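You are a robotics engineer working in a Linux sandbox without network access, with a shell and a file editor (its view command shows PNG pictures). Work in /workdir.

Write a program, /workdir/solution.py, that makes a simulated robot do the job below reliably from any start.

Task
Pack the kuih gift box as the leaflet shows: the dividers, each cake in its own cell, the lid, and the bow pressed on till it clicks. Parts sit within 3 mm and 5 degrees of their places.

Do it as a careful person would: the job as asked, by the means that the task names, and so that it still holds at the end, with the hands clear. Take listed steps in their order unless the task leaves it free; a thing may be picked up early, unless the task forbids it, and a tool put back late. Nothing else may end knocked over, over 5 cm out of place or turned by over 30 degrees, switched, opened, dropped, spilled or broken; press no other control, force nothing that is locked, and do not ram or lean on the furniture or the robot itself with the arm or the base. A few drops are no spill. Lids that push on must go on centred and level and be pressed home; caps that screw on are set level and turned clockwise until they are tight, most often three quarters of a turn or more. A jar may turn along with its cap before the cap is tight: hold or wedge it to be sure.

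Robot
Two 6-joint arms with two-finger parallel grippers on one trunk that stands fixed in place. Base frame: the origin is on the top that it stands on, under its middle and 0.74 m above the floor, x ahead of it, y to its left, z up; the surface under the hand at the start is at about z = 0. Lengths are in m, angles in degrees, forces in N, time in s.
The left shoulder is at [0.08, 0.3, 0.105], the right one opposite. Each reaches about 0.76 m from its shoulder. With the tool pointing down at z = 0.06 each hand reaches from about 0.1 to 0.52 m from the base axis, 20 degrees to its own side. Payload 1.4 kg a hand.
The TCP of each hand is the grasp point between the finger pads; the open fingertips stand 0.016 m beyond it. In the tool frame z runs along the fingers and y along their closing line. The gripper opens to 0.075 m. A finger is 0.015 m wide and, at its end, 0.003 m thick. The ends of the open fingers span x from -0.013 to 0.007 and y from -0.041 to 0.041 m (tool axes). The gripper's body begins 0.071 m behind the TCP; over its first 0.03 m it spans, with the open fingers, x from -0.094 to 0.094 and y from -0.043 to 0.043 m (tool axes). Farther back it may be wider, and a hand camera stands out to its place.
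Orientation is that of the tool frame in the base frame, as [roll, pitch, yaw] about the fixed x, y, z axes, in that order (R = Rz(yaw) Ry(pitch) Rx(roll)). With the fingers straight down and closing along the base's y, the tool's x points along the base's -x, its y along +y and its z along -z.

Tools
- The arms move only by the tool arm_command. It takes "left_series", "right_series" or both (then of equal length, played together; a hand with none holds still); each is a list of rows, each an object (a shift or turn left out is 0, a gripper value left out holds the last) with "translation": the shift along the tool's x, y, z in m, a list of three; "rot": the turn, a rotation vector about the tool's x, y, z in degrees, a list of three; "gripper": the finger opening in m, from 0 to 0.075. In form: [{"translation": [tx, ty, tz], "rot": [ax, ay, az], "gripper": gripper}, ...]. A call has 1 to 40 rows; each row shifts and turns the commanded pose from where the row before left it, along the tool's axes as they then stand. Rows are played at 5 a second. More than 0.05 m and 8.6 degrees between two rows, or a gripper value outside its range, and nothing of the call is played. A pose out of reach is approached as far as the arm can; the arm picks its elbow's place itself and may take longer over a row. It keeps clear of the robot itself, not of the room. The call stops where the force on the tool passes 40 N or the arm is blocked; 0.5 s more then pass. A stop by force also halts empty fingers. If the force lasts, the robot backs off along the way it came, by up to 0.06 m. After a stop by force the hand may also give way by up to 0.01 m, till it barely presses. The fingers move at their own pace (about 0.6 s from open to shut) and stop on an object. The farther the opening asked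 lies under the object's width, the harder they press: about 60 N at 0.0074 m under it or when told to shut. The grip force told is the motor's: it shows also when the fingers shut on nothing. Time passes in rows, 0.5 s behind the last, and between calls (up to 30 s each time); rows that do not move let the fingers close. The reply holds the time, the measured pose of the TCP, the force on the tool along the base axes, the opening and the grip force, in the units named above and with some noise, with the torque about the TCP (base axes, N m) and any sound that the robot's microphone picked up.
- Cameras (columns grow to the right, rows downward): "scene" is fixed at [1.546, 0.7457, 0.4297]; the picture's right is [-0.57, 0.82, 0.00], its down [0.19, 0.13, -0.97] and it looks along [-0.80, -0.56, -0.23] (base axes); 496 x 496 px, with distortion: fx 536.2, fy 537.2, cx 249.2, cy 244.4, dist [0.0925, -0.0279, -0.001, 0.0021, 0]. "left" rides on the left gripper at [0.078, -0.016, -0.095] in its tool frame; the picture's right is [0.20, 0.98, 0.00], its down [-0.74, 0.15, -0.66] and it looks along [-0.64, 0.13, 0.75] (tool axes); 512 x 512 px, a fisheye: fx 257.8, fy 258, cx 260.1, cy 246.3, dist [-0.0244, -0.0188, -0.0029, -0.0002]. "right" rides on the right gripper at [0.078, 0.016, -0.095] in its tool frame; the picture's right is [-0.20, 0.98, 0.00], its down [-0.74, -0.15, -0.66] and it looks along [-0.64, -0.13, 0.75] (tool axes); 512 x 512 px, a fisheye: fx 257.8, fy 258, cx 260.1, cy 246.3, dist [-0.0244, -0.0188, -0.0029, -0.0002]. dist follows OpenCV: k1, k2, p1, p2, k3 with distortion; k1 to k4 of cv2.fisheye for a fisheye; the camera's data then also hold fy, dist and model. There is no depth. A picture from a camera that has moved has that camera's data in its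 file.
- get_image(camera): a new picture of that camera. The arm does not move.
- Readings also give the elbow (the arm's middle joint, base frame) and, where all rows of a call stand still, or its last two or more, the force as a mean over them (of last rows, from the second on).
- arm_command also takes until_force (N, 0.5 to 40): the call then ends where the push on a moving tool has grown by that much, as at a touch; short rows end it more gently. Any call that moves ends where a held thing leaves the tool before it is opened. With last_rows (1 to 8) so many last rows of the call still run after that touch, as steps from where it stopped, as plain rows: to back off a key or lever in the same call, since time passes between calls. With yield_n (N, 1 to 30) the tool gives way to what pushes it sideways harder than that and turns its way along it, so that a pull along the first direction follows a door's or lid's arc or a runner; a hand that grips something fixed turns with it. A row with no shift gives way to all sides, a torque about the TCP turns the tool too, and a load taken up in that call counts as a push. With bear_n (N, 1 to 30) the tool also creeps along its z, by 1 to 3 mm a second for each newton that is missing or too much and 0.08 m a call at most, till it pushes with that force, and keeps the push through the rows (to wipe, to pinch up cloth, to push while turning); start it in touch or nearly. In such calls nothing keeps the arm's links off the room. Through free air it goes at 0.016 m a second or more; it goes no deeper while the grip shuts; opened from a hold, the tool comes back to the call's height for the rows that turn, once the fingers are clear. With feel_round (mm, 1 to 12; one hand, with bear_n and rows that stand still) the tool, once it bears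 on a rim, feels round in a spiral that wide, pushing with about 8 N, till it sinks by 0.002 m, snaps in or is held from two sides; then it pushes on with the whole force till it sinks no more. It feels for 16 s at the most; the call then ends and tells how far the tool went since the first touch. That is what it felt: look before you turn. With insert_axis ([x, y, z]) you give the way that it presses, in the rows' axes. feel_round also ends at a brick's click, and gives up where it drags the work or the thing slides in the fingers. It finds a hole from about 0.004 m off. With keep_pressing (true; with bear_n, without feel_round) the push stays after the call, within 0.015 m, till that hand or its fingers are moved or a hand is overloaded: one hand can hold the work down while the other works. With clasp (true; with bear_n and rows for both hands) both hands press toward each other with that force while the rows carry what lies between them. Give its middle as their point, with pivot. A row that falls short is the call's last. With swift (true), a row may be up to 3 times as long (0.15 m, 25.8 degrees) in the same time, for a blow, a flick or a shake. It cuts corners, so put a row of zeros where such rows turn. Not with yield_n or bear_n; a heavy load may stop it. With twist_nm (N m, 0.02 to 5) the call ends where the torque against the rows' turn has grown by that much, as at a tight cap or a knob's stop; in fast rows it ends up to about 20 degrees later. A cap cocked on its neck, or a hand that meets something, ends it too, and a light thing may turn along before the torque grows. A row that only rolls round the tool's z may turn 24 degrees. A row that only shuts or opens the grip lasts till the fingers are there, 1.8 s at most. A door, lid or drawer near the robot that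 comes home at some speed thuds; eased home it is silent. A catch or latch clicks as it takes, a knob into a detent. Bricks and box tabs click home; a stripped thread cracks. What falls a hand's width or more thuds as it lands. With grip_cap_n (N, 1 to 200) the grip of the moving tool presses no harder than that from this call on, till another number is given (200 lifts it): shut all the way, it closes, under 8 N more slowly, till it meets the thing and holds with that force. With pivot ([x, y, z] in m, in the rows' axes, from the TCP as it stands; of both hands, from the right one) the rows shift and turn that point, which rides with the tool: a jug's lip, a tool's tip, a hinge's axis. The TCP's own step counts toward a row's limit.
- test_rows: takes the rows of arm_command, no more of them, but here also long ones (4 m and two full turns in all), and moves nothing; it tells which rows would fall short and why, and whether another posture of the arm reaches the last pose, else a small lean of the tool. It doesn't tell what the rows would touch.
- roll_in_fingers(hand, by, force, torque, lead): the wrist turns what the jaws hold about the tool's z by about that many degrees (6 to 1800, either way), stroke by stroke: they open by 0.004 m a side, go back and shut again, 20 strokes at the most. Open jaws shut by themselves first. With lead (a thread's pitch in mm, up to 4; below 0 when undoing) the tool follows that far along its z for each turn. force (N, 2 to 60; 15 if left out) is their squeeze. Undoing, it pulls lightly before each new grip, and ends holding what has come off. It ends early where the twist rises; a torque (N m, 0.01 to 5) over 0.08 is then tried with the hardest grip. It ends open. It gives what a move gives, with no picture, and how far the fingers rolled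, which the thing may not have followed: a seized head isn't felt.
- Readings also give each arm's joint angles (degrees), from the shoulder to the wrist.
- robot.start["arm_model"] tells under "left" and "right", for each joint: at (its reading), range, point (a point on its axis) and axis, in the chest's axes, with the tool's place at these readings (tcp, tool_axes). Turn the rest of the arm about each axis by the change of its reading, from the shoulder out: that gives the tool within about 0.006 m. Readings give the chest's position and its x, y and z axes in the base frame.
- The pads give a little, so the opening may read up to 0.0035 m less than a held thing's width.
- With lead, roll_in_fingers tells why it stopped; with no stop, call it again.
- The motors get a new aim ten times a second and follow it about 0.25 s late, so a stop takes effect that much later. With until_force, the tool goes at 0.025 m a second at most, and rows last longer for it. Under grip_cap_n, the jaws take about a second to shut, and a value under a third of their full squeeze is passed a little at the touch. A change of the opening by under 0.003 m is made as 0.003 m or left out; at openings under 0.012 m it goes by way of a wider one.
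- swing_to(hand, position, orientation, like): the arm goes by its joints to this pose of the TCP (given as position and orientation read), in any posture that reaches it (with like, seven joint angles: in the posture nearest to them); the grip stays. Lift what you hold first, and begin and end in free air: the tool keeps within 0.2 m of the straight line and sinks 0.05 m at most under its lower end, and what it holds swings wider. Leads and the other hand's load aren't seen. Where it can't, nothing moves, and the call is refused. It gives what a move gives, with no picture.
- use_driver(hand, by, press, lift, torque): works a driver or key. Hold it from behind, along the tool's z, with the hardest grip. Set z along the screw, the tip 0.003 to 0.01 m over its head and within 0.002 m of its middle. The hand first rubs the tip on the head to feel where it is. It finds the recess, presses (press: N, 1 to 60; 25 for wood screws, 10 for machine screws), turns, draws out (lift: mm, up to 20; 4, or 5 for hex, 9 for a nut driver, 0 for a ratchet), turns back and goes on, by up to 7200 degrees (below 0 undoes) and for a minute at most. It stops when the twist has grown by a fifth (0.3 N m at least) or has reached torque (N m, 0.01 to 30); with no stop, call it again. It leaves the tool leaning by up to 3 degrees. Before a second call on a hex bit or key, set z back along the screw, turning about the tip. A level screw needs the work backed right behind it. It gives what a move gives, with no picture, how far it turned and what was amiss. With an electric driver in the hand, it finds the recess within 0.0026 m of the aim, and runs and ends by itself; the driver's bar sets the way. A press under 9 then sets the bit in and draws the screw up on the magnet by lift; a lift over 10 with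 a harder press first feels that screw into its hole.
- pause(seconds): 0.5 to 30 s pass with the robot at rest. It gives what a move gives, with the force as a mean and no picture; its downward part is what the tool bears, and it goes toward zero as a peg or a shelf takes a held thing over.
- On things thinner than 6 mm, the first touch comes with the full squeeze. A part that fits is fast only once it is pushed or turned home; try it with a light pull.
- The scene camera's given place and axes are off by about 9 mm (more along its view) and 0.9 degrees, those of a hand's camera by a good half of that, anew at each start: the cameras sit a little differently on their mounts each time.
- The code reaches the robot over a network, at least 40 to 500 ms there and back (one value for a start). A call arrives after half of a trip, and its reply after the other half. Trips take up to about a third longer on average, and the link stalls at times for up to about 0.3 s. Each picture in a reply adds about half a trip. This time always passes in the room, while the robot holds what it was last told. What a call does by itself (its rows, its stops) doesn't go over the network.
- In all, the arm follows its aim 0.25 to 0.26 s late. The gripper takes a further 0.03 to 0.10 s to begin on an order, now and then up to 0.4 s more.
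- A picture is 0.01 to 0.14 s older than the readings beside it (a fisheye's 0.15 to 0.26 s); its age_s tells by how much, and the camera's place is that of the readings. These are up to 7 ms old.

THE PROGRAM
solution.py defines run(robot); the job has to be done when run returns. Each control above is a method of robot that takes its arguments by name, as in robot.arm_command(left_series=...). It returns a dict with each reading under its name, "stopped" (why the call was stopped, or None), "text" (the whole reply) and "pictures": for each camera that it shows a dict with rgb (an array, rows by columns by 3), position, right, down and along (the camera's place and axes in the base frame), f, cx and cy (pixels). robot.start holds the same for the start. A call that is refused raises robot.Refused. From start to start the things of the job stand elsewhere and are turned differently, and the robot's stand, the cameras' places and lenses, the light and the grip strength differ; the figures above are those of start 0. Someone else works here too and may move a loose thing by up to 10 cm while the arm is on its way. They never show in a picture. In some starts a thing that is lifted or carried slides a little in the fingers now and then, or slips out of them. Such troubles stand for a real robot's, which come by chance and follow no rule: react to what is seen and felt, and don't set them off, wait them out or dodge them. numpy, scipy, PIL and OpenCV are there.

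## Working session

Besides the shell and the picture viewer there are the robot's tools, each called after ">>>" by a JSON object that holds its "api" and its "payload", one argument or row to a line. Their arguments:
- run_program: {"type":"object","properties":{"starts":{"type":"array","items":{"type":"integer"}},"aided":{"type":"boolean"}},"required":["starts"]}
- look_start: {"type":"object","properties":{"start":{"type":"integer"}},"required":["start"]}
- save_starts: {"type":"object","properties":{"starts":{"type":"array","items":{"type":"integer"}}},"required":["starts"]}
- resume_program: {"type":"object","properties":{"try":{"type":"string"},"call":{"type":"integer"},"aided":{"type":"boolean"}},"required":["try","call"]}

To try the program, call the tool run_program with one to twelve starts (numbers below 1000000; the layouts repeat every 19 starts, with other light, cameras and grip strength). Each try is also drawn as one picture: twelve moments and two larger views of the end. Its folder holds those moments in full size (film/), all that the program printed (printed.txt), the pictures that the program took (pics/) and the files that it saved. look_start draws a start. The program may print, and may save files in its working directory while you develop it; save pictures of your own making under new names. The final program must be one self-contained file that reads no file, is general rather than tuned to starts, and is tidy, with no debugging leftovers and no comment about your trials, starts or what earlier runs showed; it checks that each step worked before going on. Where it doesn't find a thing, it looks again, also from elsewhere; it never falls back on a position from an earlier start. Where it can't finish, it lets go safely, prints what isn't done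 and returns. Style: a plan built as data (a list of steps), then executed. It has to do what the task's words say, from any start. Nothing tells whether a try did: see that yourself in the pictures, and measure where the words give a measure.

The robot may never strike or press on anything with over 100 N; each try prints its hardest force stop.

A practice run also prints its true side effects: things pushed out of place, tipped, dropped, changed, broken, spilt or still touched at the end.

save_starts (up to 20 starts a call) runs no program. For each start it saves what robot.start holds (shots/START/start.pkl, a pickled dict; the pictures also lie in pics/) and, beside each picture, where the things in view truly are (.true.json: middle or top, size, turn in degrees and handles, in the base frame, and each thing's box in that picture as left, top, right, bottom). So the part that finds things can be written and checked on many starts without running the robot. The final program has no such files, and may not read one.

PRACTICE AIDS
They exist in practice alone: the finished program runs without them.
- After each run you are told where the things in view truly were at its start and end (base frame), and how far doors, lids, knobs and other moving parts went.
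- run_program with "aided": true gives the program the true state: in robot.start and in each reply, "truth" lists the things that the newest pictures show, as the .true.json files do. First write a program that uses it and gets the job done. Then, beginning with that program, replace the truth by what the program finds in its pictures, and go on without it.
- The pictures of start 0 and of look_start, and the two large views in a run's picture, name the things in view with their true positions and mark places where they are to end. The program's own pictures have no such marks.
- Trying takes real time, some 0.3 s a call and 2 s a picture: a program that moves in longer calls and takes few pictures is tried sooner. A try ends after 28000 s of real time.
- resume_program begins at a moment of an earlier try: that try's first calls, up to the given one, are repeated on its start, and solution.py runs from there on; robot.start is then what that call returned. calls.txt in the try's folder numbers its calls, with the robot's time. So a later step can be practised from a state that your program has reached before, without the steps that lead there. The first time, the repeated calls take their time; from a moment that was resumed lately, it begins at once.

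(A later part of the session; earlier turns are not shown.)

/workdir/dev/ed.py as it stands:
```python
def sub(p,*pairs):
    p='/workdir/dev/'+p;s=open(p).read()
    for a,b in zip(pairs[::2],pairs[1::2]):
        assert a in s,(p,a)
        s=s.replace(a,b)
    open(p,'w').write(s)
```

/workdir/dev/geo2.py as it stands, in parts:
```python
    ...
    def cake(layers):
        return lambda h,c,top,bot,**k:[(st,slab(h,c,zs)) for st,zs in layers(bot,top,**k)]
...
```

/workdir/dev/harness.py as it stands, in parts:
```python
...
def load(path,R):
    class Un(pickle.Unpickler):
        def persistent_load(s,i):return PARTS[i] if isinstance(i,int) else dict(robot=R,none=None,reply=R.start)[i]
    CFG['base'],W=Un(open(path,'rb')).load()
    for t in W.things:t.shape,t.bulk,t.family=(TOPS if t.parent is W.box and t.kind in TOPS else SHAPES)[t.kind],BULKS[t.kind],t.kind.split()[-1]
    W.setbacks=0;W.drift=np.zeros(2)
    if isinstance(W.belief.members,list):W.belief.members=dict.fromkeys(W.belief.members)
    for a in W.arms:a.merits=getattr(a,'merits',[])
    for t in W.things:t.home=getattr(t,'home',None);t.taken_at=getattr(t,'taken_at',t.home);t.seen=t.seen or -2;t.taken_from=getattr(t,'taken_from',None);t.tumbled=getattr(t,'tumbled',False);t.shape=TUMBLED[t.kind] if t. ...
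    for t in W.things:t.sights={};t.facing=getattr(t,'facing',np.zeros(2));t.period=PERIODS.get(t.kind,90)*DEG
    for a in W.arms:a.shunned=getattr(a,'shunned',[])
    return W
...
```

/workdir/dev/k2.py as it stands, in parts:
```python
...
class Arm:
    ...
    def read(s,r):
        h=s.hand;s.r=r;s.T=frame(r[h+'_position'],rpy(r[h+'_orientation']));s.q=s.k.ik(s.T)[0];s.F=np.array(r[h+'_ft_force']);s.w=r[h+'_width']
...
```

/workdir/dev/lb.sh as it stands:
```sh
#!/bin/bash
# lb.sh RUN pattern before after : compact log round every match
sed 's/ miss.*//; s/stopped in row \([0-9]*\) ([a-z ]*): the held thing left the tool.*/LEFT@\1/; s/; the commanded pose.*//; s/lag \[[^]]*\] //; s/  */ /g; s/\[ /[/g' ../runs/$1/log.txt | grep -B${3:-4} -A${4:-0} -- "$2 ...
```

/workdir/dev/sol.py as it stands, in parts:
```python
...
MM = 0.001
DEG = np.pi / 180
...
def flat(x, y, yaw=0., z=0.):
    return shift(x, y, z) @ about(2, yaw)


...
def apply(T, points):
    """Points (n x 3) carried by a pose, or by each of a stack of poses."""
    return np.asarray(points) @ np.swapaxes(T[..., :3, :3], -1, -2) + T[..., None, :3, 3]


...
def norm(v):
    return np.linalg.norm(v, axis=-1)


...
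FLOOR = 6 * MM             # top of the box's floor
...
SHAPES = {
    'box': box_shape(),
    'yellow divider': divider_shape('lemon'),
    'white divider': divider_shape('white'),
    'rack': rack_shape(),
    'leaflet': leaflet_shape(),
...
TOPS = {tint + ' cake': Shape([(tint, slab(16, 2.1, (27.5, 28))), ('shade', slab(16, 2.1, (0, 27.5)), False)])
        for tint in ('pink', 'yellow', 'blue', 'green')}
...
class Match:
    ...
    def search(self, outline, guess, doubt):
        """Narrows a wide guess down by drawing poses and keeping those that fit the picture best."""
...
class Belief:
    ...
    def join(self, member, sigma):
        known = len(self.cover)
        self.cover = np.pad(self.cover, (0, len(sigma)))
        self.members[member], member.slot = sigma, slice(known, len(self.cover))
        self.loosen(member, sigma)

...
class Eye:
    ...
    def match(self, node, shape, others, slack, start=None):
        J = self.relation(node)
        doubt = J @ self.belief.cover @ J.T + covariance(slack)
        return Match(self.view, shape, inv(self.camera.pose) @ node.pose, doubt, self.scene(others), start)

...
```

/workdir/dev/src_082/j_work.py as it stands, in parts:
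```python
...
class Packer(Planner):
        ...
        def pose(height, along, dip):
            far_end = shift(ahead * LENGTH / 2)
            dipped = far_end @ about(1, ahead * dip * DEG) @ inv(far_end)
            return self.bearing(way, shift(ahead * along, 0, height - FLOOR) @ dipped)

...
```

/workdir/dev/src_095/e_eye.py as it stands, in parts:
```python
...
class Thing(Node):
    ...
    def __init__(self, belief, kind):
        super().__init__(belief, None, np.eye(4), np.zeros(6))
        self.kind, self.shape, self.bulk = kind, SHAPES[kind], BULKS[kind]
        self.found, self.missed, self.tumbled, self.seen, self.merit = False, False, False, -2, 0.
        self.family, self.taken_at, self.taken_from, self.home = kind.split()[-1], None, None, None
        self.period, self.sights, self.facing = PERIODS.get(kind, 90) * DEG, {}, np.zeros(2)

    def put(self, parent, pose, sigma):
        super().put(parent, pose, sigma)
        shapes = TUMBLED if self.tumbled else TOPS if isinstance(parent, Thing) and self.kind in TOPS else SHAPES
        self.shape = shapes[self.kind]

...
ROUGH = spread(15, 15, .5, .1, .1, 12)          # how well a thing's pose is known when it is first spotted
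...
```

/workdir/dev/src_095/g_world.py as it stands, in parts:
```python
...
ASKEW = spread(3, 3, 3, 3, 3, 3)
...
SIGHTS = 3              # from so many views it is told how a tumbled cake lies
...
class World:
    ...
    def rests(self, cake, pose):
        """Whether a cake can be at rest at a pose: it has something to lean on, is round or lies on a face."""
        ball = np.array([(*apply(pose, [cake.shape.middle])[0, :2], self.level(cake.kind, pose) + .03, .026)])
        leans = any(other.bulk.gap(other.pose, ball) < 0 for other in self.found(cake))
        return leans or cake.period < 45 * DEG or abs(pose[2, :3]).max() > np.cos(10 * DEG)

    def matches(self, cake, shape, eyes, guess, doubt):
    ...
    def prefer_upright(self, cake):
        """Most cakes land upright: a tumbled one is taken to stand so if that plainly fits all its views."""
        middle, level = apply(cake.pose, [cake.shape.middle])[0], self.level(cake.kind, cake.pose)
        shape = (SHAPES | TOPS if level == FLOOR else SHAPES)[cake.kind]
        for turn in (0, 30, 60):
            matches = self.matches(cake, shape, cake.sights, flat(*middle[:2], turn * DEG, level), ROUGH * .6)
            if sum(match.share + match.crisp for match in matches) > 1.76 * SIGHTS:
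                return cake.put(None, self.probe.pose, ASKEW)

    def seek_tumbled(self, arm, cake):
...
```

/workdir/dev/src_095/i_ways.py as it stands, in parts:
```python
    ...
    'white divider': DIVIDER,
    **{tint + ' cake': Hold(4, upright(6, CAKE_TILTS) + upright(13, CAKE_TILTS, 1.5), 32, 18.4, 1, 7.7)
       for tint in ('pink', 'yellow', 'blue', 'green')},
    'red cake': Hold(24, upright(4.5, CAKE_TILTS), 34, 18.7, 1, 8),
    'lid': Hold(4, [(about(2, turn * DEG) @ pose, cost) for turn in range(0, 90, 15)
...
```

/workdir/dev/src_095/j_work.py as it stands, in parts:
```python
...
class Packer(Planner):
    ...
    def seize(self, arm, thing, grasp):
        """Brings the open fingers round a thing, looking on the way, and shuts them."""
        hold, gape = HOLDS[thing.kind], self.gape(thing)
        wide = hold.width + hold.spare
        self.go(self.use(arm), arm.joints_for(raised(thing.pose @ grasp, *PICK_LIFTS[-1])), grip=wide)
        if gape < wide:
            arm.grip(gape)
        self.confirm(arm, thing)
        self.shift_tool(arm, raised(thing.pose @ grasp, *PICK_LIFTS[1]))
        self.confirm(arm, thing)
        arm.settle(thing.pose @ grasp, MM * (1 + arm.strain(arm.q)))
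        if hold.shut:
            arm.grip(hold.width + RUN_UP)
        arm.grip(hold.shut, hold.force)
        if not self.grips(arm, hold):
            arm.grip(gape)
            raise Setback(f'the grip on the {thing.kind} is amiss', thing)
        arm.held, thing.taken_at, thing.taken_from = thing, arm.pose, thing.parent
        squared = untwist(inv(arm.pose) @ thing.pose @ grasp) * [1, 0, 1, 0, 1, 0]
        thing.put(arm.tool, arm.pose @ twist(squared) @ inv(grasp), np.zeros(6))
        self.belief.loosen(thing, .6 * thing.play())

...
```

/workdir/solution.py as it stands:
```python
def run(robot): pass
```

```bash
cd /workdir/dev; ls ../runs/085_start125 | grep -v "^L\|^ck"; for r in 085_start125 088_start130 071_start32; do W=120 ./lb.sh $r "LEFT@" 4 6 | grep -v "^SETB"; echo; done; cat > st5.py <<'E'
import re,glob,numpy as np,collections
rows=collections.defaultdict(list)
for d in sorted(glob.glob('/workdir/runs/0[89]*')):
    try:L=open(d+'/log.txt').read().split('\n')
    except:continue
    for i,l in enumerate(L):
        m=re.match(r'look \d+ \w+ (\w)c:.*box:.*inhand',l)
        if m and L[i-1].startswith(' '):
            w=re.search(r' w([\d.]+) g([\d.]+)',L[i-1]);rows[m.group(1)].append((float(w.group(1)),float(w.group(2))))
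for k,r in rows.items():print(k,len(r),np.percentile(r,[0,2,10,50,90,100],axis=0).T.round(1).tolist())
E
python3 st5.py
```

```text
calls.txt
film
film.png
log.txt
pics
printed.txt
rec.pkl
solution.py
 323 t586 l 3 p [214.3 139.5 23.7] F [-0.4 1.6 0.2] w52.6 g0.0 
 324 t588 l 3 p [216.2 139. 24.1] F [1.2 -2.3 -0.5] w52.6 g0.2 
 325 t589 l 2 p [216.9 138.5 23.9] F [0.9 -1.1 0.5] w41.6 g0.0 
 326 t591 l 5 p [216.9 138.7 23.9] F [-0.3 -0.1 -0.1] w31.7 g0.8 
 327 t593 l 8 p [217.1 138.1 71.5] F [1.8 -2.3 0.3] w24.9 g0.1 LEFT@8
 328 t594 l 4 p [217. 138. 71.2] F [-0.1 0. 0.2] w24.9 g0.0 
 329 t597 l 10 p [246.4 123.4 108.5] F [-1.7 2.1 -2. ] w24.9 g0.1 
look 92 left rc:72,100/148/1666/108 
WAY red cake left 1.6 tilt 20 at [3.4 2. 20. ]
 331 t601 l 10 p [208.1 147. 78.4] F [1.8 -2. 2.3] w52.8 g0.0 

 339 t683 r 4 p [563. -500.7 23.9] F [-3.7 1.4 0.7] w52.9 g0.0 
 340 t684 r 3 p [564.4 -501.6 23.8] F [1.3 -0.8 0.7] w52.9 g0.1 
 341 t686 r 2 p [563.9 -501.5 23.1] F [-2. 0.5 -0. ] w40.9 g0.1 
 342 t688 r 5 p [564.2 -501.7 22.6] F [-1.7 0.7 0.1] w31.3 g1.2 
 343 t690 r 8 p [563.5 -500.7 69.7] F [-0.3 -0.1 -1.3] w25.5 g0.1 LEFT@8
 344 t692 r 4 p [563.6 -500.6 69.2] F [-0.1 0.2 0.3] w25.5 g0.1 
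 345 t694 r 7 p [564. -500.9 118. ] F [-6.7 1.5 -2.9] w25.5 g0.0 
 346 t696 r 4 p [535.3 -512.1 117.5] F [-7.5 3.8 -3.3] w25.5 g0.1 
look 123 right rc:100,100/138/1469/102 
WAY red cake right 2.2 tilt 42 at [1.4 -5.3 19.6]

look 112 left yc:90/262/4627/104 
 373 t621 l 4 p [228.8 -31.6 24.9] F [-0.6 0.7 0.7] w50.4 g0.1 
 374 t623 l 2 p [228.7 -31.4 23.9] F [-0.9 0.5 -0.2] w39.2 g0.0 
 375 t625 l 5 p [228.8 -31.5 23.8] F [-0. -0.7 0.9] w31.0 g3.1 
 376 t628 l 8 p [228.8 -30.6 72.9] F [-1. -0.1 -0.4] w23.8 g0.1 LEFT@8
 377 t629 l 4 p [228.8 -30.6 72.9] F [-0.1 0. -0.2] w23.8 g0.0 
 378 t631 l 4 p [245. -39. 106.2] F [-2.2 3.4 -1.5] w23.8 g0.1 
look 113 left yc:100/190/2382/104 
WAY yellow cake left 1.4 tilt 12 at [3.2 -0. 21.1]
 380 t633 l 4 p [228.6 -22.6 81.5] F [2.9 -4.9 1.2] w50.8 g0.0 

y 159 [[26.9, 28.4, 29.2, 29.5, 30.2, 32.0], [0.7, 0.7, 0.9, 1.5, 2.5, 4.9]]
p 164 [[27.2, 29.2, 29.3, 29.6, 30.4, 32.0], [0.4, 0.8, 1.0, 1.6, 2.7, 3.5]]
b 151 [[22.4, 27.4, 29.2, 29.7, 30.8, 32.0], [0.2, 0.6, 0.9, 1.6, 2.8, 4.1]]
r 82 [[28.7, 28.9, 30.4, 31.6, 32.2, 32.8], [0.3, 0.4, 0.7, 1.2, 2.6, 3.8]]
g 164 [[26.8, 28.5, 29.3, 29.7, 30.8, 32.0], [0.5, 0.8, 1.0, 1.5, 2.6, 4.2]]
```

```bash
cd /workdir/dev; cat > xs2.py <<'E'
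import sys,pickle,copy,numpy as np
def run(robot):
    start,log=pickle.load(open('/workdir/runs/RUN/rec.pkl','rb'))
    for n in range(C0+1,C1+1):
        name,kw,r0=log[n-1];kw=copy.deepcopy(kw)
        for k,v in kw.items():
            if k.endswith('series'):
                side=k[:-7]
                if v[0].get('gripper',1)<.028:print('asked',v[0]['gripper'],{a:b for a,b in kw.items() if a!=k});v[0]['gripper']=SHUT
        r=getattr(robot,name)(**kw)
        if name=='arm_command':print(n,r[side+'_width'],r[side+'_grip_force'],(r['stopped'] or '')[:50],r.get('heard'))
E
sed 's/RUN/095_start145/; s/C0/258/; s/C1/263/; s/SHUT/.0291/' xs2.py > ../solution.py; python3 - <<'E'
import pickle
start,log=pickle.load(open('/workdir/runs/095_start145/rec.pkl','rb'))
print(log[260][2]['text'][:420])
E
```

```text
time: 439.4
left_position: [0.2097, 0.0789, 0.0701]
left_orientation: [-177.8, 12.2, 128.7]
left_ft_force: [0.2, 0.3, -0.4]
left_torque: [0.02, 0.04, -0.03]
left_width: 0.0255
left_grip_force: 0.0
left_joint angles: [54.5, -1.6, 0.0, 117.9, 51.4, 88.5, 3.1]
left_elbow: [0.067, 0.2901, 0.3691]
right_position: [0.2121, -0.4301, 0.3208]
right_orientation: [179.9, 45.3, 139.3]
right_ft_force: [0.2, -0.7, -0.7]
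right_torq
```

>>> {"api": "resume_program", "payload": {
  "try": "095_start145",
  "call": 258,
  "aided": true
}}

```text
start 145: the program ran to its end; ended at 443 s after 5 calls; force stops 0; side effects: kuih piece4 is still touched; picture: runs/097_start145/film.png
truly, at the start (base frame, m): gift box middle [0.525, 0.142, 0.019], turned 0.0 degrees; yellow divider middle [0.753, 0.171, 0.017], turned 177.0 degrees; yellow divider middle [0.751, 0.139, 0.017], turned 177.0 degrees; white divider middle [0.75, 0.107, 0.017], turned 177.0 degrees; white divider middle [0.748, 0.075, 0.017], turned 177.0 degrees; yellow tapioca cake middle [0.271, 0.001, 0.018], turned 167.0 degrees; pink layer cake middle [0.346, 0.056, 0.018], turned 174.0 degrees; blue rice cake middle [0.206, 0.01, 0.018], turned 170.0 degrees; green rice cake middle [0.337, -0.009, 0.018], turned 177.0 degrees; red bean cake middle [0.216, 0.076, 0.017], turned 173.0 degrees; green rice cake middle [0.327, -0.074, 0.018], turned 169.0 degrees; blue rice cake middle [0.196, -0.055, 0.018], turned 176.0 degrees; pink layer cake middle [0.281, 0.066, 0.018], turned 172.0 degrees; yellow tapioca cake middle [0.262, -0.065, 0.018], turned 168.0 degrees; clear lid middle [0.715, -0.147, 0.016], turned -73.0 degrees; ribbon bow middle [0.375, -0.218, 0.018], turned -71.0 degrees
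truly, at the end (base frame, m): gift box middle [0.369, 0.236, 0.019], turned -29.0 degrees; yellow divider middle [0.396, 0.221, 0.017], turned -118.0 degrees; yellow divider middle [0.342, 0.25, 0.017], turned -118.0 degrees; white divider middle [0.355, 0.209, 0.017], turned 151.0 degrees; white divider middle [0.384, 0.263, 0.017], turned 152.0 degrees; yellow tapioca cake middle [0.392, 0.154, 0.02], turned 152.0 degrees; pink layer cake middle [0.346, 0.056, 0.018], turned 174.0 degrees; blue rice cake middle [0.451, 0.261, 0.02], turned -118.0 degrees; green rice cake middle [0.337, -0.009, 0.018], turned 177.0 degrees; red bean cake middle [0.216, 0.076, 0.119], turned 172.0 degrees; green rice cake middle [0.327, -0.074, 0.018], turned 169.0 degrees; blue rice cake middle [0.196, -0.055, 0.018], turned 176.0 degrees; pink layer cake middle [0.422, 0.207, 0.02], turned 152.0 degrees; yellow tapioca cake middle [0.262, -0.065, 0.018], turned 168.0 degrees; clear lid middle [0.651, -0.16, 0.016], turned -75.0 degrees; ribbon bow middle [0.375, -0.218, 0.018], turned -71.0 degrees
asked 0.026000000000000002 {'grip_cap_n': 1}
259 0.0316 0.9  None
260 0.0316 1.2  None
261 0.0316 1.3  None
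262 0.0316 0.7  None
263 0.0316 0.1  None
```

```bash
cd /workdir/dev; sed 's/RUN/095_start145/; s/C0/258/; s/C1/263/; s/SHUT/.026/' xs2.py > ../solution.py
```

```text
(no output)
```

>>> {"api": "resume_program", "payload": {
  "try": "095_start145",
  "call": 258,
  "aided": true
}}

```text
start 145: the program ran to its end; ended at 443 s after 5 calls; force stops 0; side effects: none; picture: runs/098_start145/film.png
truly, at the start (base frame, m): gift box middle [0.525, 0.142, 0.019], turned 0.0 degrees; yellow divider middle [0.753, 0.171, 0.017], turned 177.0 degrees; yellow divider middle [0.751, 0.139, 0.017], turned 177.0 degrees; white divider middle [0.75, 0.107, 0.017], turned 177.0 degrees; white divider middle [0.748, 0.075, 0.017], turned 177.0 degrees; yellow tapioca cake middle [0.271, 0.001, 0.018], turned 167.0 degrees; pink layer cake middle [0.346, 0.056, 0.018], turned 174.0 degrees; blue rice cake middle [0.206, 0.01, 0.018], turned 170.0 degrees; green rice cake middle [0.337, -0.009, 0.018], turned 177.0 degrees; red bean cake middle [0.216, 0.076, 0.017], turned 173.0 degrees; green rice cake middle [0.327, -0.074, 0.018], turned 169.0 degrees; blue rice cake middle [0.196, -0.055, 0.018], turned 176.0 degrees; pink layer cake middle [0.281, 0.066, 0.018], turned 172.0 degrees; yellow tapioca cake middle [0.262, -0.065, 0.018], turned 168.0 degrees; clear lid middle [0.715, -0.147, 0.016], turned -73.0 degrees; ribbon bow middle [0.375, -0.218, 0.018], turned -71.0 degrees
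truly, at the end (base frame, m): gift box middle [0.369, 0.236, 0.019], turned -29.0 degrees; yellow divider middle [0.396, 0.221, 0.017], turned -118.0 degrees; yellow divider middle [0.342, 0.25, 0.017], turned -118.0 degrees; white divider middle [0.355, 0.209, 0.017], turned 151.0 degrees; white divider middle [0.384, 0.263, 0.017], turned 152.0 degrees; yellow tapioca cake middle [0.392, 0.154, 0.02], turned 152.0 degrees; pink layer cake middle [0.346, 0.056, 0.018], turned 174.0 degrees; blue rice cake middle [0.451, 0.261, 0.02], turned -118.0 degrees; green rice cake middle [0.337, -0.009, 0.018], turned 177.0 degrees; red bean cake middle [0.216, 0.077, 0.017], turned 168.0 degrees; green rice cake middle [0.327, -0.074, 0.018], turned 169.0 degrees; blue rice cake middle [0.196, -0.055, 0.018], turned 176.0 degrees; pink layer cake middle [0.422, 0.207, 0.02], turned 152.0 degrees; yellow tapioca cake middle [0.262, -0.065, 0.018], turned 168.0 degrees; clear lid middle [0.651, -0.16, 0.016], turned -75.0 degrees; ribbon bow middle [0.375, -0.218, 0.018], turned -71.0 degrees
asked 0.026000000000000002 {'grip_cap_n': 1}
259 0.0316 0.9  None
260 0.0316 1.2  None
261 0.0316 0.9  None
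262 0.0316 0.7  None
263 0.0244 0.3 stopped in row 7 (left hand): the held thing left  thud
```

```bash
cd /workdir/dev; cat > st6.py <<'E'
import re,glob,numpy as np,collections
ok=collections.defaultdict(list)
for d in sorted(glob.glob('/workdir/runs/07[3-9]*')+glob.glob('/workdir/runs/0[89]*')):
    try:L=open(d+'/log.txt').read().split('\n')
    except:continue
    hold=None;kind=''
    for i,l in enumerate(L):
        if l.startswith('STEP'):kind=l.split()[4] if 'cake' in l else ''
        m=re.match(r'\s+\d+ t(\d+) [lr] (\d+) p \[.*?([-\d.]+)\] lag.* w([\d.]+) g([\d.]+)',l)
        if not m or not kind:continue
        t,n,z,w,g=map(float,m.groups())
        if 'left the tool' in l and hold:
            print(d[-12:],kind,'z%.0f'%z,'after %.0fs'%(t-hold[0][0]),' '.join('%.1f/%.1f'%h[1:] for h in hold));hold=None
        elif hold is not None and w<34.5:hold.append((t,w,g))
        elif n==5 and w<34.5:hold=[(t,w,g)]
        elif hold:ok[kind=='red'].append(np.mean(hold[:4],0)[1:]);hold=None
for k,r in ok.items():print(k,len(r),np.percentile(r,[0,2,10,30,50,70,90,98,100],axis=0).T.round(1).tolist())
E
python3 st6.py
```

```text
/076_start56 green z75 after 3s 29.5/1.8
081_start110 blue z78 after 6s 30.2/0.6 30.2/1.3 30.2/1.0
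082_start117 blue z78 after 8s 29.7/1.3 29.7/1.0
082_start119 blue z73 after 3s 29.4/2.1
085_start116 blue z70 after 3s 29.9/1.6
085_start116 yellow z80 after 3s 29.9/0.9
085_start122 yellow z82 after 6s 29.6/1.5 29.6/1.9
085_start125 red z72 after 2s 31.7/0.8
085_start127 green z77 after 3s 30.4/1.3
088_start130 red z70 after 2s 31.3/1.2
089_start130 blue z69 after 3s 30.0/2.2
090_start134 green z72 after 2s 27.5/2.8
090_start137 green z76 after 3s 29.9/2.0
091_start139 yellow z72 after 4s 30.1/0.6 30.1/0.5
091_start139 yellow z78 after 5s 29.8/1.4 30.1/2.4
091_start140 pink z65 after 3s 30.8/1.2
091_start141 blue z75 after 4s 29.4/0.7 29.4/1.2
091_start143 green z76 after 2s 29.3/1.6
095_start145 red z67 after 3s 32.5/0.4 32.5/0.5
False 376 [[25.4, 28.3, 29.3, 29.4, 29.6, 29.9, 30.7, 32.0, 32.0], [0.4, 0.7, 1.1, 1.5, 1.6, 1.8, 2.4, 3.0, 5.0]]
True 51 [[26.2, 29.1, 30.4, 31.3, 31.6, 31.8, 32.0, 32.8, 32.8], [0.4, 0.5, 0.7, 1.1, 1.3, 1.6, 2.4, 3.1, 3.3]]
```

```bash
cd /workdir/dev; cat > p_.py <<'E'
from ed import sub
sub('src/i_ways.py',"32, 18.4, 1, 7.7)","32, 18.4, 1, 4.9)","34, 18.7, 1, 8)","34, 18.7, 1, 4.9)")
sub('src/g_world.py','''        """Whether a cake can be at rest at a pose: it has something to lean on, is round or lies on a face."""''',
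'''        """Whether a cake can be at rest at a pose: with something to lean on, on a face, or rolled onto its dome."""''',
'''        return leans or cake.period < 45 * DEG or abs(pose[2, :3]).max() > np.cos(10 * DEG)
''','''        if cake.kind == 'red cake':
            return leans or not 0 < pose[2, 2] < np.cos(10 * DEG)
        return leans or abs(pose[2, :3]).max() > np.cos(10 * DEG)
''','''        """Most cakes land upright: a tumbled one is taken to stand so if that plainly fits all its views."""
        middle, level = apply(cake.pose, [cake.shape.middle])[0], self.level(cake.kind, cake.pose)
        shape = (SHAPES | TOPS if level == FLOOR else SHAPES)[cake.kind]
        for turn in (0, 30, 60):
            matches = self.matches(cake, shape, cake.sights, flat(*middle[:2], turn * DEG, level), ROUGH * .6)
            if sum(match.share + match.crisp for match in matches) > 1.76 * SIGHTS:
                return cake.put(None, self.probe.pose, ASKEW)
''','''        """Takes a tumbled cake to be upright if that fits its views well; less will do on the spot where it stood."""
        middle, level = apply(cake.pose, [cake.shape.middle])[0], self.level(cake.kind, cake.pose)
        shape = (SHAPES | TOPS if level == FLOOR else SHAPES)[cake.kind]
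        least = 1.3 if cake.stood[2, 2] > .99 and norm(cake.stood[:2, 3] - middle[:2]) < 8 * MM else 1.76
        for turn in (0, 30, 60):
            matches = self.matches(cake, shape, cake.sights, flat(*middle[:2], turn * DEG, level), ROUGH * .6)
            fit = sum(match.share + match.crisp for match in matches) / SIGHTS
            if fit > least:
                least = fit
                cake.put(None, self.probe.pose, ASKEW)
''')
sub('src/e_eye.py','''        self.family, self.taken_at, self.taken_from, self.home = kind.split()[-1], None, None, None
''','''        self.family, self.home = kind.split()[-1], None
        self.stood, self.taken_at, self.taken_from = np.eye(4), None, None      # its pose, the tool's and its parent
''')
sub('src/j_work.py',"arm.held, thing.taken_at, thing.taken_from = thing, arm.pose, thing.parent","arm.held, thing.stood, thing.taken_at, thing.taken_from = thing, thing.pose, arm.pose, thing.parent")
sub('harness.py',"t.sights={};","t.sights={};t.stood=getattr(t,'stood',np.eye(4));")
E
python3 p_.py; python3 build.py; W=130 ./lb.sh 095_start148 "SETBACK" 4 0 | grep -v "^ "; W=130 ./lb.sh 095_start149 "not sit" 9 1 ; grep -B3 -A1 "SETBACK" ../runs/095_start147/log.txt | sed 's/  */ /g' | cut -c1-130;  grep -B2 "SETBACK the bow" ../runs/095_start146/log.txt | sed 's/  */ /g' | cut -c1-130
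```

```text
STAND 4 left [526.1 60.6] -176 -> [502.1 -11.4] -176 rel 0 7s
look 10 left box:2,10/975/12196/52 MISSED wd 
SETBACK the box is not where it was
--
look 70 right pc:46,90/212/2961/77 
look 71 right pc:47,87/260/4520/23 MISSED pc 
SETBACK the pink cake is not seen
--
look 73 right pc:47,87/212/2997/80 
look 74 right pc:44,89/266/4764/16 MISSED pc 
SETBACK the pink cake is not seen
--
look 76 right pc:40,81/214/3058/74 
look 77 right pc:44,88/266/4718/16 MISSED pc 
SETBACK the pink cake is not seen
--
look 120 right pc:93,88/174/1818/167 box:61,80/3325/42792/120 
look 121 right pc:100,97/158/1558/180 
SITS pink cake False [0. -1.9 -0.2] 0.1 0.0
SETBACK the pink cake does not sit right
--
look 142 right pc:92,85/174/1858/174 box:68,83/2240/29524/120 
look 143 right pc:91,84/156/1569/181 
SITS pink cake False [-0.2 -1.8 -0.1] 0.1 0.1
SETBACK the pink cake does not sit right
look 114 right pc:84,100/140/3354/129 box:78,91/3780/53751/115 inhand [6.8 -0. 20.8 174.6 0. -43.7]
 348 t650 r 8 p [509.1 -8.8 32.7] F [-1.5 -1.6 -0.1] w29.7 g1.8 
 349 t651 r 3 p [509.5 -8.6 30.2] F [2.5 1.2 1.1] w29.7 g1.1 
 350 t652 r 2 p [508.9 -9.1 28.6] F [2.2 1.2 0.6] w39.8 g0.0 
 351 t654 r 7 p [508.4 -9.1 78.7] F [-2.8 -2.1 -1.6] w39.8 g0.1 
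look 115 right pc:98,82/162/1570/181 box:77,91/3795/47781/114 
 353 t659 r 8 p [484.2 -38.5 107.3] F [4.5 3. 1.2] w39.8 g0.0 
look 116 right pc:98,96/126/822/181 
SITS pink cake False [0.5 -1.7 -1.2] 0.1 0.1
SETBACK the pink cake does not sit right
 355 t662 r 7 p [503.4 -22.9 109.8] F [-6.2 -4.1 -2.9] w39.8 g0.0 
look 38 left wd:95,92/82/681/169 box:68,92/1565/28933/123 inhand [ -28. -1. 61.5 -169.4 -0.9 59.8]
 122 t255 l 6 p [422.2 134.1 72.9] lag [ 6.6 0.5 -0.1] F [-3.7 0.6 -0.9] w1.8 g52.3 miss [-5.4 -0.7 -1.3] 0.8
 123 t258 l 12 p [421.2 133.2 65.4] lag [ 4.7 1.6 -17.3] F [-3.8 -1.9 10.7] w1.8 g51.7 miss [-5. -1.9 14.7] 0.6
SETBACK the white divider is caught on its way down
 124 t260 l 4 p [421.2 133.2 65.3] lag [ 4.7 1.6 -17.3] F [-3.9 -1.6 10.3] w1.8 g51.6 
 453 t769 r 3 p [440.8 107.1 89.5] lag [-0.3 -0.1 -1.3] F [-0.7 -0.9 -0.6] w44.0 g8.3 miss [0.5 0.2 0.6] 0.1
 454 t771 r 5 p [440.6 108.1 84.9] lag [-0.5 -0.5 -6.2] F [1.1 1.4 2.4] w44.0 g8.3 miss [0.8 0.8 9. ] 0.9
SETBACK the bow is caught on its way down
```

```bash
cd /workdir/dev; ls; wc -l src/*.py; ls ../runs | tail -12
```

```text
__pycache__
acc.py
ag.py
all.txt
arm0.py
arm1.py
arm2.py
b.sh
ba.py
base.py
bench.py
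bf.py
bg.py
box1.pkl
box1.py
box2.pkl
box2.py
build.py
bv.py
bx.py
cases6.py
cases6.txt
cases7.txt
col1.py
dall.sh
data.py
dbg.py
det1.py
dr.sh
dr2.sh
dry.py
eb.py
eb2.py
ed.py
el.py
er.py
ev1.py
f.sh
fall.py
fall2.py
fall3.py
fall4.py
fall5.py
fall6.py
final_073.py
fing1.py
fing2.py
fing3.py
fing4.py
fp.py
fr.py
fr1.py
fr2.py
fv.py
geo.py
geo2.py
grips.py
harness.py
hdbg.py
hue.py
ic.py
ih.py
ih.sh
iha.py
ihv.py
jl.py
jl2.py
k2.py
kin.py
lay.png
lay3.py
lay4.py
layouts.py
layouts2.py
lb.py
lb.sh
leaf1.py
lg.sh
lo.py
lp.py
lp.sh
m0.png
m12.png
m18.png
m6.png
models.py
mont.py
o21.pkl
o26.pkl
off.py
p_.py
plot.py
pr.py
pr2.py
pr3.py
px.pkl
rec.py
rect.py
res.sh
rk.py
rk2.py
rk3.py
rl.py
rows.py
rp.py
sa.py
score.py
sdbg.py
sim.py
sl.py
snap.py
sol.py
sol_071.py
src
src_072
src_073
src_081
src_082
src_085
src_088
src_090
src_091
src_095
st.py
st1.py
st2.py
st3.py
st4.py
st5.py
st6.py
stiff.py
sur1.py
sv.py
svb.py
svb.sh
svx.py
t.py
tc.py
tin.py
tin2.py
tint1.py
tl.py
top.py
tr.py
v.png
v1.png
vis.py
why.py
world.pkl
wr.py
wy.py
x1.py
x2.py
x3.py
x4.py
xdrop.py
xdrop2.py
xf.py
xg.py
xg_cake.py
xh.py
xh2.py
xp.py
xr.py
xs.py
xs2.py
xt.py
z.png
   211 src/a_geometry.py
   206 src/b_things.py
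   304 src/c_seeing.py
   171 src/d_belief.py
   133 src/e_eye.py
   144 src/f_arm.py
   322 src/g_world.py
   173 src/h_moves.py
   407 src/i_ways.py
   390 src/j_work.py
    68 src/k_plan.py
  2529 total
092_start144
093_start144
094_start144
095_start145
095_start146
095_start147
095_start148
095_start149
095_start150
096_start145
097_start145
098_start145
```

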